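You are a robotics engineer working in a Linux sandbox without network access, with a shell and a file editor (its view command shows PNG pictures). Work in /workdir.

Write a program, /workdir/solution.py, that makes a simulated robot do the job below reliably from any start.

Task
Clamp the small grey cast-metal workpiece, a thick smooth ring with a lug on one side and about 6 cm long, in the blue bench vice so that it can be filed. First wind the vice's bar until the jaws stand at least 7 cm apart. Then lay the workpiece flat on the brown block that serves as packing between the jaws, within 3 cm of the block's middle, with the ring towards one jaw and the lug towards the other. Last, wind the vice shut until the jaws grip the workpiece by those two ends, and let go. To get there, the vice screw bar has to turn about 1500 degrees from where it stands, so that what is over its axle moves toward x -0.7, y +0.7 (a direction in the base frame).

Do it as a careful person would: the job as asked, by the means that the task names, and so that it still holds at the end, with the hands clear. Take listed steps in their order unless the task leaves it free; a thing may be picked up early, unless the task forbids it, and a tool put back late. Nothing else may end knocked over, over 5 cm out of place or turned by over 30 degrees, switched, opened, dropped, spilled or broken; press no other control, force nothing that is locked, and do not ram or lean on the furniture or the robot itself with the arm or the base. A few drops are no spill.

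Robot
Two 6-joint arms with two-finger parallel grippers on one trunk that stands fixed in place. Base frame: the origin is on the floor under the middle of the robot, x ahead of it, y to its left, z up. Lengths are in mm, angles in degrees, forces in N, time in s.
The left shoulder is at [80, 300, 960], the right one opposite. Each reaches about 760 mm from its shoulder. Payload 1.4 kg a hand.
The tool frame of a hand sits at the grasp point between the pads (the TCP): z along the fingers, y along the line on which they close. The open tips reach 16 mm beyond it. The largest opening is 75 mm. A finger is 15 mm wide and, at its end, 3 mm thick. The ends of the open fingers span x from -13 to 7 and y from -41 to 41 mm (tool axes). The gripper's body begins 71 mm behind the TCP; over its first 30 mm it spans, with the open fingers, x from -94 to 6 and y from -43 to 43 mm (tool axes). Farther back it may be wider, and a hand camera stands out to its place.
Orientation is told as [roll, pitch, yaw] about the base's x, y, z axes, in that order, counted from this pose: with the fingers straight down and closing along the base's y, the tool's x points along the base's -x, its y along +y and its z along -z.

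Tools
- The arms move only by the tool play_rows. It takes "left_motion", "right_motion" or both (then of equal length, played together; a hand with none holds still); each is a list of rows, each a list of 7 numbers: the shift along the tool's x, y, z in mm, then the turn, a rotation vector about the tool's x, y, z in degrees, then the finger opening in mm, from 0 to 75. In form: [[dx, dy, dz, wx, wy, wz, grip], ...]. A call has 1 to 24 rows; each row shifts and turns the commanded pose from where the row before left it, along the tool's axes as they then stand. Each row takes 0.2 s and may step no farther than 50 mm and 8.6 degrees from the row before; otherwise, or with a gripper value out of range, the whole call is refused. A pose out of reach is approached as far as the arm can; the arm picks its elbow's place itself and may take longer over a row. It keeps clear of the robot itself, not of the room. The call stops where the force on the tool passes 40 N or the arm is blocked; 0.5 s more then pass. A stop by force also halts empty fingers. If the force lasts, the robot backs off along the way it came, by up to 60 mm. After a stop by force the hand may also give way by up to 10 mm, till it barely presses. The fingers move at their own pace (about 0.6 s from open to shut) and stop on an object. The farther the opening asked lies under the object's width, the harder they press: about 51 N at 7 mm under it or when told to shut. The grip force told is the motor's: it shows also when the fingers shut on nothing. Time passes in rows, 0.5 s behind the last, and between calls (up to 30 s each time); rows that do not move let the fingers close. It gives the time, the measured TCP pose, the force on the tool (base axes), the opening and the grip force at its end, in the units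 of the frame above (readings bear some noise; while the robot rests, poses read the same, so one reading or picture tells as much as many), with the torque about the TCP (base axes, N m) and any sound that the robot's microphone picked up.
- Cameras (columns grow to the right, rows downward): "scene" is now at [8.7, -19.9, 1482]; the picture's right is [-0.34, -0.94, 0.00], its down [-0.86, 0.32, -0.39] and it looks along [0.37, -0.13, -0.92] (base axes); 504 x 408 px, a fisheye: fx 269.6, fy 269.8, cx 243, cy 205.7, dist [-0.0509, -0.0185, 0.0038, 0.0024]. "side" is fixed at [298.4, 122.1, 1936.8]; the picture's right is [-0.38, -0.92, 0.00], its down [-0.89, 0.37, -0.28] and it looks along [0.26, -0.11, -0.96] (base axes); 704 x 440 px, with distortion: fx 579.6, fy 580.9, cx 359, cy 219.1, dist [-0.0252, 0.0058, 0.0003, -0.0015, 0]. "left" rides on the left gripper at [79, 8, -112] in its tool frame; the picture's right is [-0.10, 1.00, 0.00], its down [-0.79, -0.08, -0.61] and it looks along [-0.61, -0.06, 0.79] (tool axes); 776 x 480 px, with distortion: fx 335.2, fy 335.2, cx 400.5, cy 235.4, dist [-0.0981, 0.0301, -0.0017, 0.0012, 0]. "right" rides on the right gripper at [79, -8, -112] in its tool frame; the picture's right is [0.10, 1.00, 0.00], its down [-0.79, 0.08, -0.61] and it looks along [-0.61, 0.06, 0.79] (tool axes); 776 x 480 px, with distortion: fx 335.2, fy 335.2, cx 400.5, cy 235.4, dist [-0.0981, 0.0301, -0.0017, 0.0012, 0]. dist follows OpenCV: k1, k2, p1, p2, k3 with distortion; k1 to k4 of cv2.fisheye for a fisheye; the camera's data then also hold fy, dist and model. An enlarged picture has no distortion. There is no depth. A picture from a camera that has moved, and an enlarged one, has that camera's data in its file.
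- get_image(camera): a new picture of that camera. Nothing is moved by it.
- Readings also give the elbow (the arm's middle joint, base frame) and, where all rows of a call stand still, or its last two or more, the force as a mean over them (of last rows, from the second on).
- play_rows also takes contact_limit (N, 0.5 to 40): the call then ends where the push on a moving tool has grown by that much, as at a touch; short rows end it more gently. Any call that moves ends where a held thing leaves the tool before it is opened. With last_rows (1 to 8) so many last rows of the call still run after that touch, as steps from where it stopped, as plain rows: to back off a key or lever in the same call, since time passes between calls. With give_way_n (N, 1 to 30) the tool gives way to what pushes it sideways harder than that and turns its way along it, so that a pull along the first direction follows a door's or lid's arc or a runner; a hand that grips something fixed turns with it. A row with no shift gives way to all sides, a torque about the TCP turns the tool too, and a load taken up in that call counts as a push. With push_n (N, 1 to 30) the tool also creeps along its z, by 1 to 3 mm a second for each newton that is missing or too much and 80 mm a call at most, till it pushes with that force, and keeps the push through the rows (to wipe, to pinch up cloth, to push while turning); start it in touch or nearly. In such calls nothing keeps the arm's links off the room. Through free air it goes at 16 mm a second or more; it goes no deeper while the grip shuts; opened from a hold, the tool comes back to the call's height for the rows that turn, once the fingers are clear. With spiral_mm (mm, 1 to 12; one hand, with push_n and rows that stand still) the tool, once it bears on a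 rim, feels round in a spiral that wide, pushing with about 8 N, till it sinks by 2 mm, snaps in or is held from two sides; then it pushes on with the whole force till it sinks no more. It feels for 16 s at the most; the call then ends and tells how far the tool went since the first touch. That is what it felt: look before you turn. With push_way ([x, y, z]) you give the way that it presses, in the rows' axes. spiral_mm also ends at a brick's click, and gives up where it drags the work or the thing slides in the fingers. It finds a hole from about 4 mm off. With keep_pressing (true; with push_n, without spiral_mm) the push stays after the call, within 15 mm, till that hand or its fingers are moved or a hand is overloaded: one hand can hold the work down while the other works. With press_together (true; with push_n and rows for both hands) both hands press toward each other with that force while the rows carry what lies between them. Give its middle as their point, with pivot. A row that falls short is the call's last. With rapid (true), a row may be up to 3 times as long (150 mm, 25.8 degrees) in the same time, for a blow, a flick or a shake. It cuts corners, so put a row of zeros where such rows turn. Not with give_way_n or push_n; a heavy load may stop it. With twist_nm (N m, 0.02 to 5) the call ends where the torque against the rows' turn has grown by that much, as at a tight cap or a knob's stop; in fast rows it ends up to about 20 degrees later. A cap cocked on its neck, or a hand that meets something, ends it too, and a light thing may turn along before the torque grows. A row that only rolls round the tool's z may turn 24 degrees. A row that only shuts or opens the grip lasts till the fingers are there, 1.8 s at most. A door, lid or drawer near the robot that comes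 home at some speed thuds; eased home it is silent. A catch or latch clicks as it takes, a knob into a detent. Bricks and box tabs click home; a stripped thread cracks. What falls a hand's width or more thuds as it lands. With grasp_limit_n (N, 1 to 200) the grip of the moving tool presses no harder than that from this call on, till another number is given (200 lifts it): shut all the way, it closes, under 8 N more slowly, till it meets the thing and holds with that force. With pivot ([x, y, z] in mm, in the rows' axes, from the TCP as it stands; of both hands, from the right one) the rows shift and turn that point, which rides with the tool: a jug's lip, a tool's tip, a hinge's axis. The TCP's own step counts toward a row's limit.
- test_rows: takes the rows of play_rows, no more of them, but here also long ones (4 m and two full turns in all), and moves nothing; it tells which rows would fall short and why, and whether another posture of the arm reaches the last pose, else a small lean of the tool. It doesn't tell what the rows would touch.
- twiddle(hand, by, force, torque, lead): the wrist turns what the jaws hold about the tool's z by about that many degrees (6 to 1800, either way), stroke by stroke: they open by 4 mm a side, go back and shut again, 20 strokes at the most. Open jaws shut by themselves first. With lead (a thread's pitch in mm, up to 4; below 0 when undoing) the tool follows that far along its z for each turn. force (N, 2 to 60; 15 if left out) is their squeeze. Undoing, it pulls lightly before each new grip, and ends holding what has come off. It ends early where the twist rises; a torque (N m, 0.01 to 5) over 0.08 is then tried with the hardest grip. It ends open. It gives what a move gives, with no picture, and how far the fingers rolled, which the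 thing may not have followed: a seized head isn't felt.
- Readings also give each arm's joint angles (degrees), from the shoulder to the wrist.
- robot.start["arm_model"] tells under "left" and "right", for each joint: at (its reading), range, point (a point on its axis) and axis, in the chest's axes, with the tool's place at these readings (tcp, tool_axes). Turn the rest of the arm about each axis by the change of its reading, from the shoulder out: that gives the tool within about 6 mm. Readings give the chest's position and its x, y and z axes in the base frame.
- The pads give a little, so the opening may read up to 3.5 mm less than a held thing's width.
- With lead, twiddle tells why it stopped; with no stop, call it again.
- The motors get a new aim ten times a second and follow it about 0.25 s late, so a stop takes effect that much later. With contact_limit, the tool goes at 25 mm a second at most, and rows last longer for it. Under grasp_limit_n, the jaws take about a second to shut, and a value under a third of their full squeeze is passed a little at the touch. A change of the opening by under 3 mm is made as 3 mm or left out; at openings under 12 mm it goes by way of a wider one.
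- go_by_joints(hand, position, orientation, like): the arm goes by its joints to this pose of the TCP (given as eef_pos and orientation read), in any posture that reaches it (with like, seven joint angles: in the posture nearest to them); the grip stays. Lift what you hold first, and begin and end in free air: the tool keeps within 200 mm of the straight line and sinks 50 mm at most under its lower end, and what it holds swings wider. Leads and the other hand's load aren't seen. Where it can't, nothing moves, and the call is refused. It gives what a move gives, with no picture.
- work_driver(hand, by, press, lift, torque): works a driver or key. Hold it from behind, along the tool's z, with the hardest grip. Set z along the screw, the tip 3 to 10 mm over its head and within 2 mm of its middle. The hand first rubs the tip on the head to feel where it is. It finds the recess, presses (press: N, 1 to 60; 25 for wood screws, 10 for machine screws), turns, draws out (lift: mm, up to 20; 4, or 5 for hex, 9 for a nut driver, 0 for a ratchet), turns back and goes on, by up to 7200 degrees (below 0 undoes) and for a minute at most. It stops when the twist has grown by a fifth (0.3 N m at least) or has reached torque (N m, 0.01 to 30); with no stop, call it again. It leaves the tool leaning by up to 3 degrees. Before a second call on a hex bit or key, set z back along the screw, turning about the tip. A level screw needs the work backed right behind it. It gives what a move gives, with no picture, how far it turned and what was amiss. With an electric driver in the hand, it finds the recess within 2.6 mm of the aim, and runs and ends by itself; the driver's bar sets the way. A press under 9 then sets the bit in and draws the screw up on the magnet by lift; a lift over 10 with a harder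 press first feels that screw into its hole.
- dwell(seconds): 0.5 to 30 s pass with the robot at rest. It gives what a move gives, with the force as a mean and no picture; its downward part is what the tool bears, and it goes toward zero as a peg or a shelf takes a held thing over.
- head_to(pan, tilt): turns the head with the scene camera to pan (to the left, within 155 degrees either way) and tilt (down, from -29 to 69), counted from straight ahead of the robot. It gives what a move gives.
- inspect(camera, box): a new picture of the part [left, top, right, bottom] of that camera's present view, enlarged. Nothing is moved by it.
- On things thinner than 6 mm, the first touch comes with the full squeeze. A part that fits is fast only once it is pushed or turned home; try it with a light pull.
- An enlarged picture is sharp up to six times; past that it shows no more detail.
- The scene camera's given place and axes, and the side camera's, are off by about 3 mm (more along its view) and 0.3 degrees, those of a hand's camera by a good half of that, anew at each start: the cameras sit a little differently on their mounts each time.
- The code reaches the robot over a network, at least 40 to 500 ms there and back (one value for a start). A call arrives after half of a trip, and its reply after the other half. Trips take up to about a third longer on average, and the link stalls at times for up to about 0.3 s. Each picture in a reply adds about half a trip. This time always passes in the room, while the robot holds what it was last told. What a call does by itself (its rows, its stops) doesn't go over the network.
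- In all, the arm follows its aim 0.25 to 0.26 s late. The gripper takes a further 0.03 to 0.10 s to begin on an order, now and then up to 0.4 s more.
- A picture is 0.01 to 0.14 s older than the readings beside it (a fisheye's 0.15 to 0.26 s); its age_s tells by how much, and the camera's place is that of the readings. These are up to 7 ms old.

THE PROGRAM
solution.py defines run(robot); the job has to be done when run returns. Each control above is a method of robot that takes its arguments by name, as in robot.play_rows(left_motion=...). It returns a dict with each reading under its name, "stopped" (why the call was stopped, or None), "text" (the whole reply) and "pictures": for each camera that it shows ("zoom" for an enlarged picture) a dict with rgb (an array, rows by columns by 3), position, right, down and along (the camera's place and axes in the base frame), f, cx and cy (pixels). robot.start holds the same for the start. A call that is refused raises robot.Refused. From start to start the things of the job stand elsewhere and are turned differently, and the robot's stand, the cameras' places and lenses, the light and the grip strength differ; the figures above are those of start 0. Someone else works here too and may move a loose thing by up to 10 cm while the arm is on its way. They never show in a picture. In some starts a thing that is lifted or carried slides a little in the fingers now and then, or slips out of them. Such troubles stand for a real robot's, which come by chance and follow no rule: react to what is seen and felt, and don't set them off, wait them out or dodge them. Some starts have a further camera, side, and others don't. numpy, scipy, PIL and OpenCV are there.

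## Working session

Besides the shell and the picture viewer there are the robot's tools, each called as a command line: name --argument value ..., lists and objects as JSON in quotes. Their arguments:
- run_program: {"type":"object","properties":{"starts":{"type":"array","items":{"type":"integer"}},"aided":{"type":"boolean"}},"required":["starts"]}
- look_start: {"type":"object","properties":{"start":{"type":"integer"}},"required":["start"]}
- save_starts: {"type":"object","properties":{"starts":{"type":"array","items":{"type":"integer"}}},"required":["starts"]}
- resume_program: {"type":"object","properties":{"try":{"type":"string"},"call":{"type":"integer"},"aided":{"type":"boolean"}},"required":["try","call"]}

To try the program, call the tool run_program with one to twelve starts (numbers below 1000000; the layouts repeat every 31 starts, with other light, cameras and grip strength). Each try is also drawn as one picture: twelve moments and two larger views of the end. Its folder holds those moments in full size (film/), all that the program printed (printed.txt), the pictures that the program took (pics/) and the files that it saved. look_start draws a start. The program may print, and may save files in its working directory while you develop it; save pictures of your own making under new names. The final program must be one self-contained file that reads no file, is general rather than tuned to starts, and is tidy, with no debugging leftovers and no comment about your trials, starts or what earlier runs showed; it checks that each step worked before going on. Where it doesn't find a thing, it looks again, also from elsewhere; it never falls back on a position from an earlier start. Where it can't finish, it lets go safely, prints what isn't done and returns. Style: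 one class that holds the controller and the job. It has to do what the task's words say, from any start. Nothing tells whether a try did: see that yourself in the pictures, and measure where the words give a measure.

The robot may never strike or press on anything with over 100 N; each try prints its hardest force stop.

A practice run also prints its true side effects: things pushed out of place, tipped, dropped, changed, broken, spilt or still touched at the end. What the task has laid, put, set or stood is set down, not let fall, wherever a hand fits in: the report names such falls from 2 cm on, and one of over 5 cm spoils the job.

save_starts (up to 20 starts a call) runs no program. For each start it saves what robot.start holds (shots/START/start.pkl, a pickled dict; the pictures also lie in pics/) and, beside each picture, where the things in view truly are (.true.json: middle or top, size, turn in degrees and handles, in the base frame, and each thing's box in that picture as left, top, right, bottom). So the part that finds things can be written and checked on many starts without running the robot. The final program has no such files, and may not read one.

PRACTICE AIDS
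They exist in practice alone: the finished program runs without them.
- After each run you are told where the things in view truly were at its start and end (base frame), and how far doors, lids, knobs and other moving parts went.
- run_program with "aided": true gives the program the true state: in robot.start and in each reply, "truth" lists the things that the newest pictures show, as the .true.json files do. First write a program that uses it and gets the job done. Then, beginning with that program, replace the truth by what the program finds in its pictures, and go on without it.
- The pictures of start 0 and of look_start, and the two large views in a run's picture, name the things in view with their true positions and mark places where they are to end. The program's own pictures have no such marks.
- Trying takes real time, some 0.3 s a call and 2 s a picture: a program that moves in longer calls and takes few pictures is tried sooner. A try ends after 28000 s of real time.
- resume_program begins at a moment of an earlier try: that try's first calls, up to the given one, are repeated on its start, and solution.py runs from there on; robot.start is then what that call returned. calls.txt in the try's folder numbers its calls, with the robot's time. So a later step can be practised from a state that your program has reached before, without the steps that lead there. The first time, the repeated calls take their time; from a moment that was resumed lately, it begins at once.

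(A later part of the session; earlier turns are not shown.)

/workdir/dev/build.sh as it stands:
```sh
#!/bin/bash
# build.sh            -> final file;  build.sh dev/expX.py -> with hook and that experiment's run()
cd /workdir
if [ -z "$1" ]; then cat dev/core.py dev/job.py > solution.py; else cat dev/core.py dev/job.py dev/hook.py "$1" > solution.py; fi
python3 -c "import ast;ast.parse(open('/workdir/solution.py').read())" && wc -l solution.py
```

```bash
cd /workdir && dev/build.sh && cp solution.py dev/final_053.py && awk 'length>120{print FILENAME": "FNR}' solution.py; sed -n 255,760p solution.py
```

```text
1625 solution.py
    hull = ConvexHull(points)
    faces = hull.equations
    edges = [(*np.delete(simplex, k), f, g)
             for f, (simplex, neighbours) in enumerate(zip(hull.simplices, hull.neighbors))
             for k, g in enumerate(neighbours) if f < g and faces[f, :3] @ faces[g, :3] < 0.9999]
    planes = np.unique(faces.round(5), axis=0) - [0.0, 0.0, 0.0, rounding]
    return dict(points=points, faces=faces, planes=planes, edges=np.array(edges),
                stuff=stuff, part=part, rounding=rounding)


def placed(pieces, pose):
    back = inverse(pose)
    return [dict(piece, points=apply(pose, piece["points"]), faces=piece["faces"] @ back,
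                 planes=piece["planes"] @ back) for piece in pieces]


def vice_halves():
    """The fixed half, and the moving half with the block that rides on it, as they stand with the jaws shut."""
    plate = corners((0, 8.2), (-70.5, 70.5), (99, 125))
    jaw = corners((10.7, 23.5), (-68.3, 68.3), (101.3, 123.8))
    rim = circle(18.5, 16)
    rim = rim + np.c_[np.where(rim[:, 0] > 0, 100.9, 13.1), np.sign(rim[:, 1]) * 63.8, np.zeros(16)]
    fixed = [solid(plate, "steel", "vice"), solid(jaw, "blue", "vice", 2.5),
             solid(corners((13.4, 112.7), (-37.2, 37.2), (5, 66.6)), "blue", "vice", 2.5),
             solid(extruded([(13.4, 64), (48, 64), (36.1, 123.6), (13.4, 123.6)], 37.2), "blue", "vice", 2.5),
             solid(np.vstack([rim + (0, 0, 2.5), rim + (0, 0, 11.5)]), "blue", "vice", 2.5)]
    hub = cylinder(14.5, 56, 85, count=16)[:, ::-1] + (0, 0, AXLE_HEIGHT)
    lower = extruded([(11.1, 33.5), (53.4, 33.5), (53.4, 69.2), (39.7, 95.7), (11.1, 95.7)], 34.7)
    upper = extruded([(11.1, 90.7), (39.7, 95.7), (32.3, 123.2), (11.1, 123.2)], 34.7)
    moving = [solid(points * (-1, 1, 1), stuff, "jaw", rounding) for points, stuff, rounding in (
        (plate, "steel", 0.0), (jaw, "blue", 2.5), (lower, "blue", 2.5), (upper, "blue", 2.5),
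        (hub, "steel", 0.0), (corners((-90, 12), (-17, 17), (30, 62)), "steel", 0.0))]
    block = corners(BLOCK_FROM_JAW + np.array([-28, 28]), (-52, 52), (65, BLOCK_TOP - 3))
    return fixed, moving + [solid(block, "cork", "block", 3.0)]


FIXED_HALF, MOVING_HALF = vice_halves()
BAR = [solid(corners((-0.1, 0.1), (-0.1, 0.1), (5 - BAR_HALF, BAR_HALF - 5)), "steel", "bar", BAR_RADIUS)]
BENCH = [solid(corners((BENCH_EDGE, 900), (-190, 1500), (-900, 0)), "wood", "bench")]
BEYOND_BENCH = [solid(corners((75, 900), (-1000, -255), (-900, 135)), "wood", "room"),
                solid(corners((330, 900), (-1000, 1500), (0, 320)), "wood", "room")]
WORKPIECE = [solid(cylinder(RING_RADIUS - 0.6, 0.6, RING_HEIGHT - 0.8), "cast", "ring", 0.7),
             solid(corners((15, 31), (-4.5, 4.5), (0.6, 7.4)), "cast", "lug", 0.6),
             solid(cylinder(5.5, 0.6, 11.6, x=35.0, count=12), "cast", "lug", 0.6),
             solid(corners((EAR_END + 0.6, -15), (-5, 5), (1, 17)), "cast", "ears", 0.6)]
WORKPIECE_POINTS = np.vstack([piece["points"] for piece in WORKPIECE])
WORKPIECE_BALLS = np.array([(0, 0, 9, 20), (25, 0, 4, 7), (35, 0, 6, 8)], float)


def spoke(angle):
    """The direction of the bar at this angle, which counts from upright towards +y, the way that opens."""
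    return direction(90.0 - angle)[..., (2, 0, 1)]


def hub_at(gap):
    return np.array([-gap - BAR_OUT, 0.0, AXLE_HEIGHT])


def vice_pieces(gap, bar=None):
    pieces = FIXED_HALF + placed(MOVING_HALF, shift((-gap, 0.0, 0.0)))
    return pieces if bar is None else pieces + placed(BAR, frame(turn_about(0, -bar), hub_at(gap)))


def distance_to(pieces, points):
    """Distance of each point from the nearest piece: negative inside, on the safe side at corners."""
    columns = np.ascontiguousarray(points.reshape(-1, 3).T, np.float32)
    nearest = np.full(columns.shape[1], 1e3, np.float32)
    for piece in pieces:
        planes = piece["planes"].astype(np.float32)
        np.minimum(nearest, (planes[:, :3] @ columns + planes[:, 3:]).max(0), out=nearest)
    return nearest.reshape(points.shape[:-1])


def finger_section(z):
    """Back edge (tool x) and thickness of a finger at this tool z."""
    return np.interp(-z, (-16, -4, 16, 31, 44), (-5, -15, -32, -55, -93)), 3.0 + (16.0 - z) / 3.0


def carriage(opening, side):
    return corners((-94, -35), side * (opening / 2 + np.array([0, 42])), (-52, -75))


def hand_balls(hand, opening):
    """The hand as balls in the tool frame: x, y, z, radius. The fingertips may come nearer to things than the rest."""
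    balls = []
    for z in (16, 10, 4, -4, -12, -21, -31, -44, -56):
        back, thickness = finger_section(z)
        for x in np.linspace(back, 6.5, 2 + int(-back / 18)):
            balls += [(x, side * (opening / 2 + y), z, np.interp(z, (-40, 10), (0, -3)))
                      for side in (-1, 1) for y in (0, thickness)]
    body = [corners((-94, -60, -27, 7), (-43, -14, 14, 43), (-62, -88)), carriage(opening, 1), carriage(opening, -1)]
    balls += [(*point, 0) for point in np.vstack(body)]
    balls += [(-44, 0, -105, 32), (-44, 0, -135, 32), (-44, 0, -166, 48), (-88, 0, -100, 18)]
    balls += [(x, 0, -128, 7) for x in (5, 25, 45, 62)] + [(85.5, -8 * MIRROR[hand], -120.5, 13)]
    return np.array(balls, float)


def hand_hulls(opening):
    """Point sets whose hulls cover the fingers and the gripper's body, in the tool frame."""
    hulls = [corners((-95, 8), (-44, 44), (-92, -56)), carriage(opening, 1), carriage(opening, -1)]
    for side, levels in itertools.product((-1, 1), ((16, -16), (-16, -31), (-31, -44, -66))):
        hulls.append(np.vstack([corners((finger_section(z)[0], 7),
                                        side * (opening / 2 + np.array([0, finger_section(z)[1]])), (z,))
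                                for z in levels]))
    return hulls


# ------------------------------------------------------------------------------------ vision

def camera_pose(picture):
    left, _, right = np.linalg.svd(np.array([picture["right"], picture["down"], picture["along"]]).T)
    return frame(left @ right, picture["position"])


def project(picture, points):
    """Pixels of points given in the camera's frame."""
    depth = np.maximum(points[..., 2], 1.0)
    x, y = points[..., 0] / depth, points[..., 1] / depth
    square, k = x * x + y * y, picture.get("dist")
    if picture.get("model") == "fisheye":
        angle = np.arctan(np.sqrt(square))
        scale = angle * np.polyval([*k[3::-1], 1.0], angle**2) / np.sqrt(square + 1e-12)
        x, y = x * scale, y * scale
    elif k is not None:
        square = np.minimum(square, 4.0)
        scale = np.polyval([k[4], k[1], k[0], 1.0], square)
        x, y = (x * scale + 2 * k[2] * x * y + k[3] * (square + 2 * x * x),
                y * scale + k[2] * (square + 2 * y * y) + 2 * k[3] * x * y)
    return np.stack([picture["f"] * x + picture["cx"], picture.get("fy", picture["f"]) * y + picture["cy"]], -1)


def sample(image, pixels):
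    pixels = pixels.astype(np.float32)
    return cv2.remap(image, pixels[..., 0], pixels[..., 1], cv2.INTER_LINEAR, borderMode=cv2.BORDER_REPLICATE)


def view_of(picture):
    """The picture with its layers: relative blueness and brightness, then both as they are."""
    rgb = cv2.GaussianBlur(picture["rgb"].astype(np.float32), (0, 0), 0.8)
    light, blue = rgb.sum(2) + 30.0, rgb[..., 2] - rgb[..., 0]
    layers = np.dstack([blue / light, 0.15 * np.log(light), blue, light]).astype(np.float32)
    return dict(picture, layers=layers, hidden=np.zeros(light.shape, np.uint8))


def hide(view, hulls, margin):
    """Mark what lies behind these point sets (camera frame) as not to be looked at."""
    cover = np.zeros_like(view["hidden"])
    for hull in hulls:
        if hull[:, 2].min() > 5:
            cv2.fillConvexPoly(cover, cv2.convexHull(project(view, hull).astype(np.int32)), 1)
    size = 2 * int(margin * view["f"]) + 1
    view["hidden"] |= cv2.dilate(cover, np.ones((size, size), np.uint8))


def in_sight(view, points):
    pixels = project(view, points)
    size = np.array(view["hidden"].shape[::-1])
    inside = (points[..., 2] > 20) & (pixels > 3).all(-1) & (pixels < size - 4).all(-1)
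    pixels = np.clip(pixels, 0, size - 1).astype(int)
    return inside & (view["hidden"][pixels[..., 1], pixels[..., 0]] == 0)


def first_hit(pieces, eye, points):
    """Along the rays from the eye through the points: depth of the first piece past the point, and its number."""
    rays = points - eye
    nearest, which = np.full(len(rays), np.inf), np.full(len(rays), -1)
    for number, piece in enumerate(pieces):
        planes = piece["planes"]
        slope = planes[:, :3] @ rays.T
        slope[np.abs(slope) < 1e-9] = 1e-9
        cut = -(planes[:, :3] @ eye + planes[:, 3])[:, None] / slope
        enter, leave = np.where(slope < 0, cut, -np.inf).max(0), np.where(slope > 0, cut, np.inf).min(0)
        hit = (enter < leave) & (enter > 0) & (enter < nearest)
        nearest[hit], which[hit] = enter[hit], number
    return (nearest - 1) * np.linalg.norm(rays, axis=1), which


def pick(edges, keep):
    return {name: values[keep] for name, values in edges.items()}


def joined(*sets):
    return {name: np.concatenate([edges[name] for edges in sets]) for name in sets[0]}


def outline(pieces, eye, step=2.5):
    """Visible points on the pieces' outlines, with normals that point to the less blue side."""
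    points, normals, owners = [], [], []
    for number, piece in enumerate(pieces):
        front = piece["faces"][:, :3] @ eye + piece["faces"][:, 3] > 0
        edges = piece["edges"][front[piece["edges"][:, 2]] != front[piece["edges"][:, 3]]]
        start, way = piece["points"][edges[:, 0]], np.diff(piece["points"][edges[:, :2]], axis=1)[:, 0]
        normal = unit(np.cross(way, start - eye))
        normal *= np.sign(((start - piece["points"].mean(0)) * normal).sum(1))[:, None]
        counts = (np.linalg.norm(way, axis=1) / step + 0.7).astype(int)
        edge = np.repeat(np.arange(len(edges)), counts)
        part = (np.arange(len(edge)) - (np.cumsum(counts) - counts)[edge] + 0.5) / counts[edge]
        points.append(start[edge] + part[:, None] * way[edge] + normal[edge] * piece["rounding"])
        normals.append(normal[edge])
        owners.append(np.full(len(edge), number))
    points, normals, owners = np.vstack(points), np.vstack(normals), np.concatenate(owners)
    rounding = np.array([piece["rounding"] for piece in pieces])[owners]
    inner = first_hit(pieces, eye, points - normals)[1]
    depth, outer = first_hit(pieces, eye, points + normals * (1.0 + 0.45 * rounding[:, None]))
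    ranks = {"blue": 2, "cast": 1, "steel": 0, "wood": 0, "cork": -1}
    blueness = np.array([ranks[piece["stuff"]] for piece in pieces] + [0])
    sign = np.sign(blueness[owners] - blueness[outer])
    edges = dict(point=points, normal=normals * sign[:, None], layer=np.zeros(len(points), int),
                 part=np.array([piece["part"] for piece in pieces])[owners])
    return pick(edges, (inner == owners) & (depth > -3 - rounding) & (sign != 0))


def workpiece_rims():
    """Points round the bright top faces, normals to the darker side, part, and whether a wall must show below."""
    rims = []
    for part, x, z, radius, sense in (("ring", 0, 17.6, HOLE_RADIUS, -1), ("ring", 0, 17.2, RING_RADIUS, 1),
                                      ("lug", 35, 11.8, 2.6, -1), ("lug", 35, 11.4, 6.0, 1)):
        rims += [(radius * out + (x, 0, z), sense * out, part, sense > 0)
                 for out in circle(1.0, int(4 * radius)) if sense < 0 or abs(out[0]) < 0.93]
    for side, along in itertools.product((-1, 1), np.linspace(0.0, 1.0, 4)):
        rims += [((EAR_END + 0.3, side * (1.8 + 3.0 * along), 16.5), (-1, 0, 0), "ears", False)]
        rims += [((EAR_END + 1.0 + 2.0 * along, side * y, 16.5), (0, side * sense, 0), "ears", False)
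                 for y, sense in ((5.6, 1), (0.9, -1))]
    return [np.array(column) for column in zip(*rims)]


WORKPIECE_RIMS = workpiece_rims()


def workpiece_edges(pose, eye, others=()):
    """The workpiece's outline, and the rims of its top faces, as far as they can be seen."""
    pieces = placed(WORKPIECE, pose) + list(others)
    edges = outline(pieces, eye, 1.5)
    points, normals, parts, walled = WORKPIECE_RIMS
    points, normals = apply(pose, points), normals @ pose[:3, :3].T
    sight = unit(points - eye)
    shown = first_hit(pieces, eye, points + pose[:3, 2] * 1.5)[0] > -1.0
    across = unit(np.cross(np.cross(pose[:3, 2], normals), sight))
    across *= np.sign((across * normals).sum(1))[:, None]
    rims = dict(point=points, normal=across, layer=np.ones(len(points), int), part=parts)
    return joined(pick(edges, np.isin(edges["part"], ("ring", "lug"))),
                  pick(rims, shown & ~(walled & ((normals * sight).sum(1) > -0.1))))


def seen_from(view, camera, edges):
    """The edges that the view shows, with their pixels and their normals in the picture."""
    back = inverse(camera)
    edges = pick(edges, in_sight(view, apply(back, edges["point"])))
    pixels = project(view, apply(back, edges["point"]))
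    beside = project(view, apply(back, edges["point"] + 0.2 * edges["normal"]))
    return dict(edges, pixel=pixels, across=unit(beside - pixels))


def slopes(view, blur):
    """For both layers, the way downhill at each pixel, nearly of length one on a clear edge."""
    smooth = cv2.GaussianBlur(view["layers"][..., :2], (0, 0), blur)
    slope = -np.stack(np.gradient(smooth, axis=(1, 0)), -1)
    slope /= np.linalg.norm(slope, axis=-1, keepdims=True) + 0.012 / blur
    return slope.reshape(*smooth.shape[:2], 4).astype(np.float32)


def agreement(field, edges, offsets):
    """How well the picture's slopes agree with the edges when these are moved by each pixel offset."""
    weights = (np.eye(2)[edges["layer"]][:, :, None] * edges["across"][:, None]).reshape(-1, 4)
    scores = [np.einsum("onk,nk->o", sample(field, edges["pixel"] + some[:, None]), weights)
              for some in np.array_split(offsets, len(offsets) // 4000 + 1)]
    return np.concatenate(scores) / len(weights)


def pixel_grid(reach, step):
    span = np.arange(-int(reach / step), int(reach / step) + 1) * step
    return corners(span, span)


def fit_edges(view, edges, model, spread, reaches):
    """Least-squares fit of model(x), the edges' points in the camera's frame, to the picture.

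    x starts at zero with the covariance spread; reaches are the search widths in pixels. Gives
    x, the information matrix of the picture alone, and for each edge point whether it was found.
    """
    prior = np.linalg.inv(spread)
    x, rows = np.zeros(len(prior)), np.arange(len(edges["layer"]))
    for reach in reaches:
        points = model(x)
        pixels, pixel_size = project(view, points), np.median(points[:, 2]) / view["f"]
        steps = np.arange(-reach - 1.5, reach + 1.6, 0.5)
        profile = sample(view["layers"], pixels[:, None] + steps[:, None] * edges["across"][:, None])
        drop, steps = profile[:, :-4] - profile[:, 4:], steps[2:-2]
        strength, plain = drop[rows, :, edges["layer"]], drop[rows, :, edges["layer"] + 2]
        best = np.argmax(strength * np.exp(-0.5 * (steps / reach) ** 2), axis=1)
        plain = plain * (np.abs(steps - steps[best][:, None]) <= 2.5)
        peak = np.maximum(plain - 0.5 * plain.max(1, keepdims=True), 0) + 1e-9
        offset = (peak * steps).sum(1) / peak.sum(1)
        strength = strength[rows, best] * (plain.max(1) > 0)
        noise = np.hypot(0.7, 0.6 / pixel_size)
        weight = np.clip((strength - 0.003) / 0.015, 0, 1) / (1 + (3 * offset / reach) ** 2) / (3 * noise) ** 2
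        slope = np.stack([((project(view, model(x + 1e-3 * axis)) - pixels) * edges["across"]).sum(1) / 1e-3
                          for axis in np.eye(len(x))], axis=1)
        information = slope.T @ (slope * weight[:, None])
        x = x + np.linalg.solve(information + prior, slope.T @ (weight * offset) - prior @ x)
    return x, information, (strength > 0.005) & (np.abs(offset) < 1.5 * noise)


def narrowing(widest, narrowest=2.5):
    return np.geomspace(max(widest, narrowest), narrowest, 6)


def variances(*sigmas):
    return np.diag(np.square(np.array(sigmas, float)))


LYING = variances(3, 3, 0.01, 0.01, 0.01, 6)


def top_view(view, camera, middle, half, step, height):
    """The picture's layers laid out on a level square about the middle, and the points of that square."""
    span = np.arange(-half, half + 0.1, step)
    points = np.stack([*np.meshgrid(middle[0] + span, middle[1] + span), np.full((len(span),) * 2, height)], -1)
    local = apply(inverse(camera), points)
    return sample(view["layers"], project(view, local)), points, in_sight(view, local)


def ray_through(view, pixel):
    """The unit ray of a pixel, in the camera's frame."""
    ray = np.array([0.0, 0.0, 1.0])
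    for _ in range(30):
        ray[:2] += (pixel - project(view, 1e3 * ray)) / view["f"]
    return unit(ray)


def vice_candidates(view):
    """Pixels in the middle of brown patches that have strong blue on all sides, the best first."""
    rgb = cv2.GaussianBlur(view["rgb"].astype(np.float32), (0, 0), 0.7)
    red, green, blue = np.moveaxis(rgb, -1, 0)
    tint = view["layers"][..., 0] - np.median(view["layers"][..., 0])
    brown = ((tint < -0.06) & (green > 0.55 * red) & (green > 1.15 * blue)).astype(np.float32)
    strong_blue = (tint > 0.09).astype(np.float32)
    score = cv2.GaussianBlur(strong_blue, (0, 0), view["f"] / 25)
    score *= 0.03 + cv2.GaussianBlur(brown, (0, 0), view["f"] / 60)
    pixels = []
    while len(pixels) < 3 and score.max() > 0.002:
        pixels.append(np.array(cv2.minMaxLoc(score)[3], float))
        cv2.circle(score, tuple(int(value) for value in pixels[-1]), int(view["f"] / 8), 0.0, -1)
    return pixels


def fit_vice(view, camera, gap, bar, loose):
    """Refine the camera's pose in the vice frame and the jaws' opening; also gives the share of edges found."""
    spread = variances(20, 20, 20, 0.4, 0.4, 8, 10) if loose else variances(1, 1, 1, 0.1, 0.1, 0.2, 4)
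    for widest in (0.012 * view["f"], 4.0) if loose else (0.005 * view["f"], 3.0):
        edges = seen_from(view, camera, outline(vice_pieces(gap, bar), camera[:3, 3]))
        edges = pick(edges, edges["part"] != "bar")
        if len(edges["part"]) < 60:
            return camera, gap, 0.0
        slide = np.outer(edges["part"] != "vice", (-1.0, 0.0, 0.0))
        back = inverse(camera)
        x, _, found = fit_edges(view, edges, lambda x: apply(back @ small_move(x), edges["point"] + x[6] * slide),
                                spread, narrowing(widest))
        camera, gap = inverse(small_move(x)) @ camera, gap + x[6]
    return camera, gap, found.mean()


def search_vice(view):
    """The vice near the middle of an enlarged picture: camera pose in its frame, opening, share of edges found."""
    camera = camera_pose(view)
    size = np.array(view["hidden"].shape[::-1])
    ray = camera[:3, :3] @ ray_through(view, size / 2)
    blur = view["f"] / 300
    field, offsets, guesses = slopes(view, blur), pixel_grid(0.2 * size[0], 1.5 * blur), []
    for yaw, height in itertools.product(heading(ray) + np.arange(-100, 101, 8), (760.0, 830.0, 900.0, 970.0)):
        block = camera[:3, 3] + ray * (height + BLOCK_TOP - camera[2, 3]) / ray[2]
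        vice = frame(turn_about(2, yaw), block) @ shift((55.0 - BLOCK_FROM_JAW, 0.0, -BLOCK_TOP))
        local = inverse(vice) @ camera
        edges = seen_from(view, local, outline(vice_pieces(55.0), local[:3, 3], 7.0))
        if len(edges["part"]) > 40:
            scores = agreement(field, edges, offsets)
            depth = np.linalg.norm(block - camera[:3, 3]) * (ray @ camera[:3, 2])
            moved = np.append(offsets[scores.argmax()], 0.0) * depth / view["f"]
            guesses.append((scores.max(), local @ shift(-moved)))
    guesses.sort(key=lambda guess: -guess[0])
    fits = [fit_vice(view, local, 55.0, None, True) for _, local in guesses[:4]]
    camera, gap, _ = max(fits, key=lambda fit: fit[2], default=(camera, 55.0, 0.0))
    fits = [fit_vice(view, camera @ shift((0.0, down, 0.0)), gap + wider, None, True)
            for wider, down in itertools.product((-6.0, 0.0, 6.0, 14.0), (-3.0, 3.0))]
    return max(fits, key=lambda fit: fit[2])


def find_bar(view, camera, gap):
    """The bar's angle, and by how much it stands out from any other angle."""
    angles, eye, back = np.arange(0.0, 180.0, 1.5), camera[:3, 3], inverse(camera)
    spokes = spoke(angles)
    along = np.concatenate([np.arange(-76.0, -19, 3), np.arange(22.0, 77, 3)])
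    middle = hub_at(gap) + along[:, None] * spokes[:, None]
    across = unit(np.cross(spokes[:, None], middle - eye))
    score = np.zeros(middle.shape[:2])
    for side in (-1, 1):
        inner, outer = (sample(view["layers"], project(view, apply(back, middle + across * side * offset)))
                        for offset in (BAR_RADIUS - 1.7, BAR_RADIUS + 1.7))
        step = np.linalg.norm((inner - outer)[..., :2], axis=-1)
        score += step / (step + 0.03)
    free = first_hit(vice_pieces(gap), eye, middle.reshape(-1, 3))[0].reshape(score.shape) > 0
    free &= in_sight(view, apply(back, middle))
    score = ((score * free).sum(1) + 8 * np.median(score)) / (free.sum(1) + 8)
    best = angles[score.argmax()]
    return best, score.max() - score[np.abs(wrap(angles - best, 180.0)) > 15].max()


def fit_hand_camera(view, camera, spread, pieces):
    """The hand camera's pose in the vice frame, the picture's information on it, and the share of edges found."""
    edges = outline(pieces, camera[:3, 3], 2.0)
    edges = pick(edges, np.isin(edges["part"], ("vice", "jaw", "block")))
    sigma = np.sqrt(np.diag(spread))
    distance = np.linalg.norm(edges["point"] - camera[:3, 3], axis=1).mean()
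    reach = np.clip(2.5 * view["f"] * (sigma[:2].max() / distance + np.radians(sigma[3:5].max())), 12, 70)
    blur = max(1.5, reach / 25)
    field, offsets, guesses = slopes(view, blur), pixel_grid(reach, blur), []
    for roll in (-6, -3, 0, 3, 6) if sigma[5] > 1.2 else (0,):
        rolled = camera @ frame(turn_about(2, roll))
        seen = seen_from(view, rolled, pick(edges, slice(None, None, 2)))
        if len(seen["part"]) > 25:
            scores, middle = agreement(field, seen, offsets), seen["pixel"].mean(0)
            swing = np.cross(ray_through(view, middle + offsets[scores.argmax()]), ray_through(view, middle))
            guesses.append((scores.max(), rolled @ frame(turn(np.degrees(swing)))))
    if not guesses:
        return camera, np.zeros((6, 6)), 0.0
    camera = max(guesses, key=lambda guess: guess[0])[1]
    for widest in (max(6.0, reach / 4), 5.0):
        edges = seen_from(view, camera, outline(pieces, camera[:3, 3], 2.0))
        edges = pick(edges, np.isin(edges["part"], ("vice", "jaw", "block")))
        if len(edges["part"]) < 50:
            return camera, np.zeros((6, 6)), 0.0
        back = inverse(camera)
        x, information, found = fit_edges(view, edges, lambda x: apply(inverse(small_move(x)) @ back, edges["point"]),
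                                          variances(15, 15, 15, 4, 4, 4), narrowing(widest))
        camera = camera @ small_move(x)
    return camera, information, found.mean()


def ring_candidates(view, camera, middle, half, floor, count):
    """The places on a level square where the picture looks most like the ring's top face."""
    step = 1.2
    layers, points, visible = top_view(view, camera, middle, half, step, floor + RING_HEIGHT)
    field = slopes(dict(layers=layers), 1.2) * visible[..., None]
    span = np.arange(-16, 17) * step
    spokes = np.dstack(np.meshgrid(span, span))
    radius = np.linalg.norm(spokes, axis=2)
    outer, inner = (np.exp(-0.5 * ((radius - rim) / step) ** 2) for rim in (RING_RADIUS, HOLE_RADIUS))
    kernel = np.dstack([unit(spokes) * outer[..., None], unit(spokes) * (0.6 * outer - 1.5 * inner)[..., None]])
    score = sum(cv2.filter2D(np.float32(field[..., k]), -1, np.float32(kernel[..., k])) for k in range(4))
    places = []
    for _ in range(count):
        column, row = cv2.minMaxLoc(score)[3]
        places.append(points[row, column] - (0.0, 0.0, RING_HEIGHT))
        cv2.circle(score, (column, row), 14, -1e3, -1)
    return places


def fit_workpiece(view, camera, pose, spread, widest, others):
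    """Refine the workpiece's pose; gives it with the picture's information and the shares of edges found."""
    for reach in (widest, 3.0):
        edges = seen_from(view, camera, workpiece_edges(pose, camera[:3, 3], others))
        if (edges["part"] == "ring").sum() < 25:
            return Sighting(pose, np.zeros((6, 6)), 0.0, 0.0)
        own, onward = apply(inverse(pose), edges["point"]), inverse(camera) @ pose
        x, information, found = fit_edges(view, edges, lambda x: apply(onward @ small_move(x), own), spread,
                                          narrowing(reach))
        pose = pose @ small_move(x)
    ring = edges["part"] == "ring"
    return Sighting(pose, information, found[ring].mean(), found[~ring].sum() / ((~ring).sum() + 25))


def best_of(sightings, pose):
    return max(sightings, key=lambda seen: seen.ring + seen.lug, default=Sighting(pose, np.zeros((6, 6)), 0.0, 0.0))


def track_workpiece(view, camera, pose, reach, spread, others):
    """The workpiece within reach mm of this pose across the line of sight."""
    edges = seen_from(view, camera, workpiece_edges(pose, camera[:3, 3], others))
    if len(edges["part"]) < 25:
        return best_of([], pose)
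    pixel_size = apply(inverse(camera), [pose[:3, 3]])[0, 2] / view["f"]
    blur = max(1.3, 0.7 / pixel_size)
    offsets = pixel_grid(reach / pixel_size, blur)
    offset = offsets[agreement(slopes(view, blur), edges, offsets).argmax()]
    return fit_workpiece(view, camera, shift(camera[:3, :2] @ offset * pixel_size) @ pose, spread, 4 * blur, others)


def search_workpiece(view, camera, place, others):
    """The workpiece lying flat, turned any way, with its ring near this place."""
    eye, field = camera[:3, 3], slopes(view, 1.3)
    edges = seen_from(view, camera, workpiece_edges(shift(place), eye, others))
    edges = pick(edges, edges["part"] == "ring")
    if len(edges["part"]) < 25:
        return best_of([], shift(place))
    nearby = place + np.c_[pixel_grid(4.0, 0.5), np.zeros(17 * 17)]
    pixels = project(view, apply(inverse(camera), np.vstack([place, nearby])))
    place = nearby[agreement(field, edges, pixels[1:] - pixels[0]).argmax()]
    guesses = []
    for yaw in np.arange(0.0, 360.0, 6.0):
        pose = flat_pose(*place, yaw)
        edges = seen_from(view, camera, workpiece_edges(pose, eye, others))
        edges = pick(edges, edges["part"] != "ring")
        count = len(edges["part"])
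        if count and distance_to(others, apply(pose, WORKPIECE_POINTS)).min() > -3.0:
            guesses.append((agreement(field, edges, pixel_grid(1.0, 1.0)).max() * count / (count + 25), pose))
    guesses.sort(key=lambda guess: -guess[0])
```

```bash
cd /workdir && python3 -c "
import random
random.seed(53)
lay=list(range(31));random.shuffle(lay);lay+=[random.randrange(31) for _ in range(5)]
s=[31*random.randrange(100,32000)+l for l in lay]
for k in range(0,36,12): print(s[k:k+12],lay[k:k+12])" | tee dev/starts_053.txt; cmp solution.py dev/final_053.py && echo same
```

```text
[326375, 522762, 673793, 412715, 959262, 59058, 340645, 285841, 158730, 95028, 801089, 691113] [7, 9, 8, 12, 29, 3, 17, 21, 10, 13, 18, 30]
[564855, 422191, 396327, 449489, 254112, 670469, 792391, 160823, 773988, 55732, 457584, 659695] [4, 2, 23, 20, 5, 1, 0, 26, 11, 25, 24, 15]
[841083, 490684, 237908, 929727, 352777, 604651, 975992, 855146, 234810, 910649, 149409, 83758] [22, 16, 14, 6, 28, 27, 19, 11, 16, 24, 20, 27]
same
```

run_program --starts '[326375,522762,673793,412715,959262,59058,340645,285841,158730,95028,801089,691113]'

```text
start 326375: the program ran to its end; ended at 219 s after 146 calls; force stops 0; side effects: none; picture: runs/053_start326375/film.png
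truly, at the start (base frame, mm): vice screw bar middle [562.0, -32.0, 914.0], turned to 3000.0 degrees (shut 0.0, open 200.0); cast alloy bracket middle [700.0, 226.0, 877.0], turned -124.0 degrees; sanding block middle [631.0, 37.0, 945.0], turned -45.0 degrees; front wheel axle middle [439.0, 310.0, 878.0], turned 45.0 degrees; greasy drive sprocket middle [481.0, 354.0, 873.0], turned -45.0 degrees; axle nut middle [504.0, 245.0, 878.0], turned 45.0 degrees; kitchen scale tare button middle [622.0, 431.0, 887.0], slid to -0.0 (shut 0.0, open 2.0); vice jaw middle [615.0, 21.0, 938.0], slid to 50.0 (shut 0.0, open 80.0); kitchen scale middle [643.0, 530.0, 877.0], turned -45.0 degrees; round engine cover middle [466.0, 697.0, 877.0], turned -25.0 degrees
truly, at the end (base frame, mm): vice screw bar middle [556.0, -38.0, 914.0], turned to 3534.1 degrees (shut 0.0, open 200.0); cast alloy bracket middle [623.0, 39.0, 969.0], turned -135.0 degrees; sanding block middle [624.0, 30.0, 945.0], turned -45.0 degrees; front wheel axle middle [439.0, 310.0, 878.0], turned 45.0 degrees; greasy drive sprocket middle [481.0, 354.0, 873.0], turned -45.0 degrees; axle nut middle [504.0, 245.0, 878.0], turned 45.0 degrees; kitchen scale tare button middle [622.0, 431.0, 887.0], slid to -0.0 (shut 0.0, open 2.0); round engine cover middle [466.0, 697.0, 877.0], turned -25.0 degrees
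truly, parts that move: vice screw bar turns from 0 (shut) to 200 (open) degrees: 3000 at the start, 3000 to 4491.1 on the way, 3534.1 at the end; kitchen scale tare button slides from 0 (shut) to 2 (open) mm: -0 at the start, -0 to -0 on the way, -0 at the end; vice jaw slides from 0 (shut) to 80 (open) mm: 50 at the start, 50 to 74.9 on the way, 58.9 at the end; bench grinder switch turns from -7 (shut) to 7 (open) degrees: -7 at the start, -7 to -7 on the way, -7 at the end; bench grinder wheels turns from 0 (shut) to 180 (open) degrees: 0 at the start, 0 to 0 on the way, 0 at the end
The workpiece is clamped in the vice.

start 522762: the program ran to its end; ended at 172 s after 118 calls; force stops 0; side effects: none; picture: runs/053_start522762/film.png
truly, at the start (base frame, mm): vice screw bar middle [475.0, -70.0, 914.0], turned to 3000.0 degrees (shut 0.0, open 200.0); cast alloy bracket middle [659.0, 79.0, 877.0], turned 33.0 degrees; sanding block middle [572.0, -70.0, 945.0], turned -90.0 degrees; front wheel axle middle [630.0, 259.0, 878.0], turned 0.0 degrees; axle nut middle [630.0, 167.0, 878.0], turned 0.0 degrees; vice jaw middle [550.0, -70.0, 938.0], slid to 50.0 (shut 0.0, open 80.0); greasy drive sprocket middle [690.0, 260.0, 873.0], turned -90.0 degrees
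truly, at the end (base frame, mm): vice screw bar middle [466.0, -70.0, 914.0], turned to 3533.4 degrees (shut 0.0, open 200.0); cast alloy bracket middle [569.0, -72.0, 969.0], turned 0.0 degrees; sanding block middle [563.0, -70.0, 945.0], turned -90.0 degrees; front wheel axle middle [630.0, 259.0, 878.0], turned 0.0 degrees; axle nut middle [630.0, 167.0, 878.0], turned 0.0 degrees; vice jaw middle [541.0, -70.0, 938.0], slid to 58.9 (shut 0.0, open 80.0)
truly, parts that move: vice screw bar turns from 0 (shut) to 200 (open) degrees: 3000 at the start, 3000 to 4477.7 on the way, 3533.4 at the end; vice jaw slides from 0 (shut) to 80 (open) mm: 50 at the start, 50 to 74.6 on the way, 58.9 at the end; kitchen scale tare button slides from 0 (shut) to 2 (open) mm: -0 at the start, -0 to -0 on the way, -0 at the end; bench grinder switch turns from -7 (shut) to 7 (open) degrees: -7 at the start, -7 to -7 on the way, -7 at the end
The workpiece is clamped in the vice.

start 673793: the program ran to its end; ended at 224 s after 142 calls; force stops 0; side effects: none; picture: runs/053_start673793/film.png
truly, at the start (base frame, mm): vice screw bar middle [475.0, -70.0, 914.0], turned to 3000.0 degrees (shut 0.0, open 200.0); cast alloy bracket middle [703.0, 119.0, 877.0], turned 89.0 degrees; sanding block middle [572.0, -70.0, 945.0], turned -90.0 degrees; front wheel axle middle [630.0, 259.0, 878.0], turned 0.0 degrees; axle nut middle [630.0, 167.0, 878.0], turned 0.0 degrees; vice jaw middle [550.0, -70.0, 938.0], slid to 50.0 (shut 0.0, open 80.0); greasy drive sprocket middle [690.0, 260.0, 873.0], turned -90.0 degrees
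truly, at the end (base frame, mm): vice screw bar middle [466.0, -70.0, 914.0], turned to 3532.6 degrees (shut 0.0, open 200.0); cast alloy bracket middle [568.0, -56.0, 969.0], turned -180.0 degrees; sanding block middle [563.0, -70.0, 945.0], turned -90.0 degrees; front wheel axle middle [630.0, 259.0, 878.0], turned 0.0 degrees; axle nut middle [630.0, 167.0, 878.0], turned 0.0 degrees; vice jaw middle [541.0, -70.0, 938.0], slid to 58.9 (shut 0.0, open 80.0)
truly, parts that move: vice screw bar turns from 0 (shut) to 200 (open) degrees: 3000 at the start, 3000 to 4483.2 on the way, 3532.6 at the end; vice jaw slides from 0 (shut) to 80 (open) mm: 50 at the start, 50 to 74.7 on the way, 58.9 at the end; kitchen scale tare button slides from 0 (shut) to 2 (open) mm: -0 at the start, -0 to -0 on the way, -0 at the end; bench grinder switch turns from -7 (shut) to 7 (open) degrees: -7 at the start, -7 to -7 on the way, -7 at the end
The workpiece is clamped in the vice.

start 412715: the program ran to its end; ended at 184 s after 117 calls; force stops 0; side effects: none; picture: runs/053_start412715/film.png
truly, at the start (base frame, mm): vice screw bar middle [425.0, -170.0, 914.0], turned to 3000.0 degrees (shut 0.0, open 200.0); cast alloy bracket middle [614.0, -27.0, 877.0], turned 26.0 degrees; sanding block middle [522.0, -170.0, 945.0], turned -90.0 degrees; vice jaw middle [500.0, -170.0, 938.0], slid to 50.0 (shut 0.0, open 80.0); front wheel axle middle [580.0, 159.0, 878.0], turned 0.0 degrees; greasy drive sprocket middle [640.0, 160.0, 873.0], turned -90.0 degrees; axle nut middle [580.0, 67.0, 878.0], turned 0.0 degrees; kitchen scale tare button middle [794.0, 115.0, 887.0], slid to -0.0 (shut 0.0, open 2.0)
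truly, at the end (base frame, mm): vice screw bar middle [416.0, -170.0, 914.0], turned to 3532.7 degrees (shut 0.0, open 200.0); cast alloy bracket middle [519.0, -173.0, 969.0], turned 0.0 degrees; sanding block middle [513.0, -170.0, 945.0], turned -90.0 degrees; front wheel axle middle [580.0, 159.0, 878.0], turned 0.0 degrees; vice jaw middle [491.0, -170.0, 938.0], slid to 58.9 (shut 0.0, open 80.0); axle nut middle [580.0, 67.0, 878.0], turned 0.0 degrees
truly, parts that move: vice screw bar turns from 0 (shut) to 200 (open) degrees: 3000 at the start, 3000 to 4489.6 on the way, 3532.7 at the end; vice jaw slides from 0 (shut) to 80 (open) mm: 50 at the start, 50 to 74.8 on the way, 58.9 at the end; kitchen scale tare button slides from 0 (shut) to 2 (open) mm: -0 at the start, -0 to -0 on the way, -0 at the end; bench grinder switch turns from -7 (shut) to 7 (open) degrees: -7 at the start, -7 to -7 on the way, -7 at the end
The workpiece is clamped in the vice.

start 959262: the program ran to its end; ended at 178 s after 118 calls; force stops 0; side effects: none; picture: runs/053_start959262/film.png
truly, at the start (base frame, mm): vice screw bar middle [475.0, -70.0, 914.0], turned to 3000.0 degrees (shut 0.0, open 200.0); cast alloy bracket middle [763.0, 177.0, 877.0], turned 172.0 degrees; sanding block middle [572.0, -70.0, 945.0], turned -90.0 degrees; front wheel axle middle [630.0, 259.0, 878.0], turned 0.0 degrees; axle nut middle [630.0, 167.0, 878.0], turned 0.0 degrees; vice jaw middle [550.0, -70.0, 938.0], slid to 50.0 (shut 0.0, open 80.0); greasy drive sprocket middle [690.0, 260.0, 873.0], turned -90.0 degrees
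truly, at the end (base frame, mm): vice screw bar middle [466.0, -70.0, 914.0], turned to 3533.1 degrees (shut 0.0, open 200.0); cast alloy bracket middle [568.0, -59.0, 969.0], turned -180.0 degrees; sanding block middle [563.0, -70.0, 945.0], turned -90.0 degrees; front wheel axle middle [630.0, 259.0, 878.0], turned 0.0 degrees; axle nut middle [630.0, 167.0, 878.0], turned 0.0 degrees; vice jaw middle [541.0, -70.0, 938.0], slid to 58.9 (shut 0.0, open 80.0)
truly, parts that move: vice screw bar turns from 0 (shut) to 200 (open) degrees: 3000 at the start, 3000 to 4480.9 on the way, 3533.1 at the end; vice jaw slides from 0 (shut) to 80 (open) mm: 50 at the start, 50 to 74.7 on the way, 58.9 at the end; kitchen scale tare button slides from 0 (shut) to 2 (open) mm: -0 at the start, -0 to -0 on the way, -0 at the end; bench grinder switch turns from -7 (shut) to 7 (open) degrees: -7 at the start, -7 to -7 on the way, -7 at the end; bench grinder wheels turns from 0 (shut) to 180 (open) degrees: 0 at the start, 0 to 0 on the way, 0 at the end
The workpiece is clamped in the vice.

start 59058: the program ran to its end; ended at 205 s after 138 calls; force stops 0; side effects: none; picture: runs/053_start59058/film.png
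truly, at the start (base frame, mm): vice screw bar middle [425.0, -120.0, 914.0], turned to 3000.0 degrees (shut 0.0, open 200.0); cast alloy bracket middle [612.0, -1.0, 877.0], turned 167.0 degrees; sanding block middle [522.0, -120.0, 945.0], turned -90.0 degrees; front wheel axle middle [580.0, 209.0, 878.0], turned 0.0 degrees; vice jaw middle [500.0, -120.0, 938.0], slid to 50.0 (shut 0.0, open 80.0); axle nut middle [580.0, 117.0, 878.0], turned 0.0 degrees; greasy drive sprocket middle [640.0, 210.0, 873.0], turned -90.0 degrees; kitchen scale tare button middle [794.0, 165.0, 887.0], slid to -0.0 (shut 0.0, open 2.0); red sorting tray middle [770.0, -520.0, 978.0], turned -90.0 degrees
truly, at the end (base frame, mm): vice screw bar middle [416.0, -120.0, 914.0], turned to 3533.1 degrees (shut 0.0, open 200.0); cast alloy bracket middle [518.0, -120.0, 969.0], turned -180.0 degrees; sanding block middle [513.0, -120.0, 945.0], turned -90.0 degrees; front wheel axle middle [580.0, 209.0, 878.0], turned 0.0 degrees; axle nut middle [580.0, 117.0, 878.0], turned 0.0 degrees; vice jaw middle [491.0, -120.0, 938.0], slid to 58.9 (shut 0.0, open 80.0); greasy drive sprocket middle [640.0, 210.0, 873.0], turned -90.0 degrees
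truly, parts that move: vice screw bar turns from 0 (shut) to 200 (open) degrees: 3000 at the start, 3000 to 4491.7 on the way, 3533.1 at the end; vice jaw slides from 0 (shut) to 80 (open) mm: 50 at the start, 50 to 74.9 on the way, 58.9 at the end; kitchen scale tare button slides from 0 (shut) to 2 (open) mm: -0 at the start, -0 to -0 on the way, -0 at the end; bench grinder switch turns from -7 (shut) to 7 (open) degrees: -7 at the start, -7 to -7 on the way, -7 at the end
The workpiece is clamped in the vice.

start 340645: the program ran to its end; ended at 301 s after 167 calls; force stops 0; side effects: none; picture: runs/053_start340645/film.png
truly, at the start (base frame, mm): vice screw bar middle [633.0, -103.0, 914.0], turned to 3000.0 degrees (shut 0.0, open 200.0); cast alloy bracket middle [755.0, 211.0, 877.0], turned -7.0 degrees; sanding block middle [701.0, -34.0, 945.0], turned -45.0 degrees; front wheel axle middle [510.0, 240.0, 878.0], turned 45.0 degrees; greasy drive sprocket middle [552.0, 283.0, 873.0], turned -45.0 degrees; axle nut middle [575.0, 175.0, 878.0], turned 45.0 degrees; kitchen scale tare button middle [692.0, 360.0, 887.0], slid to -0.0 (shut 0.0, open 2.0); kitchen scale middle [714.0, 460.0, 877.0], turned -45.0 degrees; round engine cover middle [536.0, 627.0, 877.0], turned -25.0 degrees; vice jaw middle [686.0, -50.0, 938.0], slid to 50.0 (shut 0.0, open 80.0)
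truly, at the end (base frame, mm): vice screw bar middle [626.0, -109.0, 914.0], turned to 3533.2 degrees (shut 0.0, open 200.0); cast alloy bracket middle [698.0, -36.0, 969.0], turned 45.0 degrees; sanding block middle [695.0, -41.0, 945.0], turned -45.0 degrees; front wheel axle middle [510.0, 240.0, 878.0], turned 45.0 degrees; greasy drive sprocket middle [552.0, 283.0, 873.0], turned -45.0 degrees; axle nut middle [575.0, 175.0, 878.0], turned 45.0 degrees; round engine cover middle [536.0, 627.0, 877.0], turned -25.0 degrees
truly, parts that move: vice screw bar turns from 0 (shut) to 200 (open) degrees: 3000 at the start, 3000 to 4673.2 on the way, 3533.2 at the end; kitchen scale tare button slides from 0 (shut) to 2 (open) mm: -0 at the start, -0 to -0 on the way, -0 at the end; vice jaw slides from 0 (shut) to 80 (open) mm: 50 at the start, 50 to 77.9 on the way, 58.9 at the end; bench grinder switch turns from -7 (shut) to 7 (open) degrees: -7 at the start, -7 to -7 on the way, -7 at the end; bench grinder wheels turns from 0 (shut) to 180 (open) degrees: 0 at the start, 0 to 0 on the way, 0 at the end
The workpiece is clamped in the vice.

start 285841: the program ran to its end; ended at 259 s after 152 calls; force stops 0; side effects: none; picture: runs/053_start285841/film.png
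truly, at the start (base frame, mm): vice screw bar middle [425.0, -120.0, 914.0], turned to 3000.0 degrees (shut 0.0, open 200.0); cast alloy bracket middle [717.0, 89.0, 877.0], turned 79.0 degrees; sanding block middle [522.0, -120.0, 945.0], turned -90.0 degrees; front wheel axle middle [580.0, 209.0, 878.0], turned 0.0 degrees; vice jaw middle [500.0, -120.0, 938.0], slid to 50.0 (shut 0.0, open 80.0); axle nut middle [580.0, 117.0, 878.0], turned 0.0 degrees; greasy drive sprocket middle [640.0, 210.0, 873.0], turned -90.0 degrees; kitchen scale tare button middle [794.0, 165.0, 887.0], slid to -0.0 (shut 0.0, open 2.0); red sorting tray middle [770.0, -520.0, 978.0], turned -90.0 degrees
truly, at the end (base frame, mm): vice screw bar middle [416.0, -120.0, 914.0], turned to 3532.8 degrees (shut 0.0, open 200.0); cast alloy bracket middle [519.0, -121.0, 969.0], turned 0.0 degrees; sanding block middle [515.0, -119.0, 945.0], turned -90.0 degrees; front wheel axle middle [580.0, 209.0, 878.0], turned 0.0 degrees; vice jaw middle [491.0, -120.0, 938.0], slid to 58.9 (shut 0.0, open 80.0); axle nut middle [581.0, 117.0, 878.0], turned 0.0 degrees; greasy drive sprocket middle [640.0, 210.0, 873.0], turned -90.0 degrees
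truly, parts that move: vice screw bar turns from 0 (shut) to 200 (open) degrees: 3000 at the start, 3000 to 4487.5 on the way, 3532.8 at the end; vice jaw slides from 0 (shut) to 80 (open) mm: 50 at the start, 50 to 74.8 on the way, 58.9 at the end; kitchen scale tare button slides from 0 (shut) to 2 (open) mm: -0 at the start, -0 to -0 on the way, -0 at the end; bench grinder switch turns from -7 (shut) to 7 (open) degrees: -7 at the start, -7 to -7 on the way, -7 at the end; bench grinder wheels turns from 0 (shut) to 180 (open) degrees: 0 at the start, 0 to 0 on the way, 0 at the end
The workpiece is clamped in the vice.

start 158730: the program ran to its end; ended at 194 s after 118 calls; force stops 0; side effects: none; picture: runs/053_start158730/film.png
truly, at the start (base frame, mm): vice screw bar middle [475.0, -120.0, 914.0], turned to 3000.0 degrees (shut 0.0, open 200.0); cast alloy bracket middle [648.0, 72.0, 877.0], turned 7.0 degrees; sanding block middle [572.0, -120.0, 945.0], turned -90.0 degrees; vice jaw middle [550.0, -120.0, 938.0], slid to 50.0 (shut 0.0, open 80.0); front wheel axle middle [630.0, 209.0, 878.0], turned 0.0 degrees; axle nut middle [630.0, 117.0, 878.0], turned 0.0 degrees; greasy drive sprocket middle [690.0, 210.0, 873.0], turned -90.0 degrees
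truly, at the end (base frame, mm): vice screw bar middle [466.0, -120.0, 914.0], turned to 3532.2 degrees (shut 0.0, open 200.0); cast alloy bracket middle [569.0, -122.0, 969.0], turned 0.0 degrees; sanding block middle [563.0, -120.0, 945.0], turned -90.0 degrees; front wheel axle middle [630.0, 209.0, 878.0], turned 0.0 degrees; vice jaw middle [541.0, -120.0, 938.0], slid to 58.9 (shut 0.0, open 80.0)
truly, parts that move: vice screw bar turns from 0 (shut) to 200 (open) degrees: 3000 at the start, 3000 to 4489.6 on the way, 3532.2 at the end; vice jaw slides from 0 (shut) to 80 (open) mm: 50 at the start, 50 to 74.8 on the way, 58.9 at the end; kitchen scale tare button slides from 0 (shut) to 2 (open) mm: -0 at the start, -0 to -0 on the way, -0 at the end; bench grinder switch turns from -7 (shut) to 7 (open) degrees: -7 at the start, -7 to -7 on the way, -7 at the end
The workpiece is clamped in the vice.

start 95028: the program ran to its end; ended at 205 s after 116 calls; force stops 0; side effects: none; picture: runs/053_start95028/film.png
truly, at the start (base frame, mm): vice screw bar middle [421.0, 251.0, 914.0], turned to 3000.0 degrees (shut 0.0, open 200.0); cast alloy bracket middle [477.0, 557.0, 877.0], turned 104.0 degrees; sanding block middle [489.0, 320.0, 945.0], turned -45.0 degrees; front wheel axle middle [298.0, 593.0, 878.0], turned 45.0 degrees; axle nut middle [363.0, 528.0, 878.0], turned 45.0 degrees; greasy drive sprocket middle [339.0, 636.0, 873.0], turned -45.0 degrees; kitchen scale tare button middle [480.0, 713.0, 887.0], slid to -0.0 (shut 0.0, open 2.0); vice jaw middle [473.0, 304.0, 938.0], slid to 50.0 (shut 0.0, open 80.0); left steel cupboard door middle [298.0, -705.0, 920.0], turned to 0.0 degrees (shut 0.0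, open 105.0); kitchen scale middle [502.0, 813.0, 877.0], turned -45.0 degrees
truly, at the end (base frame, mm): vice screw bar middle [414.0, 245.0, 914.0], turned to 3531.8 degrees (shut 0.0, open 200.0); cast alloy bracket middle [488.0, 316.0, 969.0], turned 45.0 degrees; sanding block middle [483.0, 313.0, 945.0], turned -45.0 degrees; front wheel axle middle [298.0, 593.0, 878.0], turned 45.0 degrees; axle nut middle [363.0, 528.0, 878.0], turned 45.0 degrees; greasy drive sprocket middle [339.0, 636.0, 873.0], turned -45.0 degrees; vice jaw middle [467.0, 297.0, 938.0], slid to 58.9 (shut 0.0, open 80.0); kitchen scale tare button middle [480.0, 713.0, 887.0], slid to -0.0 (shut 0.0, open 2.0); left steel cupboard door middle [298.0, -705.0, 920.0], turned to 0.0 degrees (shut 0.0, open 105.0)
truly, parts that move: vice screw bar turns from 0 (shut) to 200 (open) degrees: 3000 at the start, 3000 to 4499.8 on the way, 3531.8 at the end; kitchen scale tare button slides from 0 (shut) to 2 (open) mm: -0 at the start, -0 to -0 on the way, -0 at the end; vice jaw slides from 0 (shut) to 80 (open) mm: 50 at the start, 50 to 75 on the way, 58.9 at the end; left steel cupboard door turns from 0 (shut) to 105 (open) degrees: 0 at the start, 0 to 0 on the way, 0 at the end; bench grinder switch turns from -7 (shut) to 7 (open) degrees: -7 at the start, -7 to -7 on the way, -7 at the end; bench grinder wheels turns from 0 (shut) to 180 (open) degrees: 0 at the start, 0 to 0 on the way, 0 at the end
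The workpiece is clamped in the vice.

start 801089: the program ran to its end; ended at 204 s after 140 calls; force stops 0; side effects: none; picture: runs/053_start801089/film.png
truly, at the start (base frame, mm): vice screw bar middle [525.0, -70.0, 914.0], turned to 3000.0 degrees (shut 0.0, open 200.0); cast alloy bracket middle [751.0, 131.0, 877.0], turned -178.0 degrees; sanding block middle [622.0, -70.0, 945.0], turned -90.0 degrees; front wheel axle middle [680.0, 259.0, 878.0], turned 0.0 degrees; axle nut middle [680.0, 167.0, 878.0], turned 0.0 degrees; vice jaw middle [600.0, -70.0, 938.0], slid to 50.0 (shut 0.0, open 80.0); greasy drive sprocket middle [740.0, 260.0, 873.0], turned -90.0 degrees
truly, at the end (base frame, mm): vice screw bar middle [516.0, -70.0, 914.0], turned to 3533.0 degrees (shut 0.0, open 200.0); cast alloy bracket middle [618.0, -71.0, 969.0], turned -180.0 degrees; sanding block middle [613.0, -72.0, 945.0], turned -90.0 degrees
truly, parts that move: vice screw bar turns from 0 (shut) to 200 (open) degrees: 3000 at the start, 3000 to 4479.5 on the way, 3533 at the end; vice jaw slides from 0 (shut) to 80 (open) mm: 50 at the start, 50 to 74.7 on the way, 58.9 at the end; kitchen scale tare button slides from 0 (shut) to 2 (open) mm: -0 at the start, -0 to -0 on the way, -0 at the end; bench grinder switch turns from -7 (shut) to 7 (open) degrees: -7 at the start, -7 to -7 on the way, -7 at the end
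The workpiece is clamped in the vice.

start 691113: the program ran to its end; ended at 223 s after 138 calls; force stops 0; side effects: none; picture: runs/053_start691113/film.png
truly, at the start (base frame, mm): vice screw bar middle [475.0, -170.0, 914.0], turned to 3000.0 degrees (shut 0.0, open 200.0); cast alloy bracket middle [674.0, -27.0, 877.0], turned -93.0 degrees; sanding block middle [572.0, -170.0, 945.0], turned -90.0 degrees; vice jaw middle [550.0, -170.0, 938.0], slid to 50.0 (shut 0.0, open 80.0); front wheel axle middle [630.0, 159.0, 878.0], turned 0.0 degrees; greasy drive sprocket middle [690.0, 160.0, 873.0], turned -90.0 degrees; axle nut middle [630.0, 67.0, 878.0], turned 0.0 degrees
truly, at the end (base frame, mm): vice screw bar middle [466.0, -170.0, 914.0], turned to 3533.1 degrees (shut 0.0, open 200.0); cast alloy bracket middle [569.0, -174.0, 969.0], turned 0.0 degrees; sanding block middle [563.0, -170.0, 945.0], turned -90.0 degrees; front wheel axle middle [630.0, 159.0, 878.0], turned 0.0 degrees
truly, parts that move: vice screw bar turns from 0 (shut) to 200 (open) degrees: 3000 at the start, 3000 to 4495.5 on the way, 3533.1 at the end; vice jaw slides from 0 (shut) to 80 (open) mm: 50 at the start, 50 to 74.9 on the way, 58.9 at the end; kitchen scale tare button slides from 0 (shut) to 2 (open) mm: -0 at the start, -0 to -0 on the way, -0 at the end; bench grinder switch turns from -7 (shut) to 7 (open) degrees: -7 at the start, -7 to -7 on the way, -7 at the end
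The workpiece is clamped in the vice.
```

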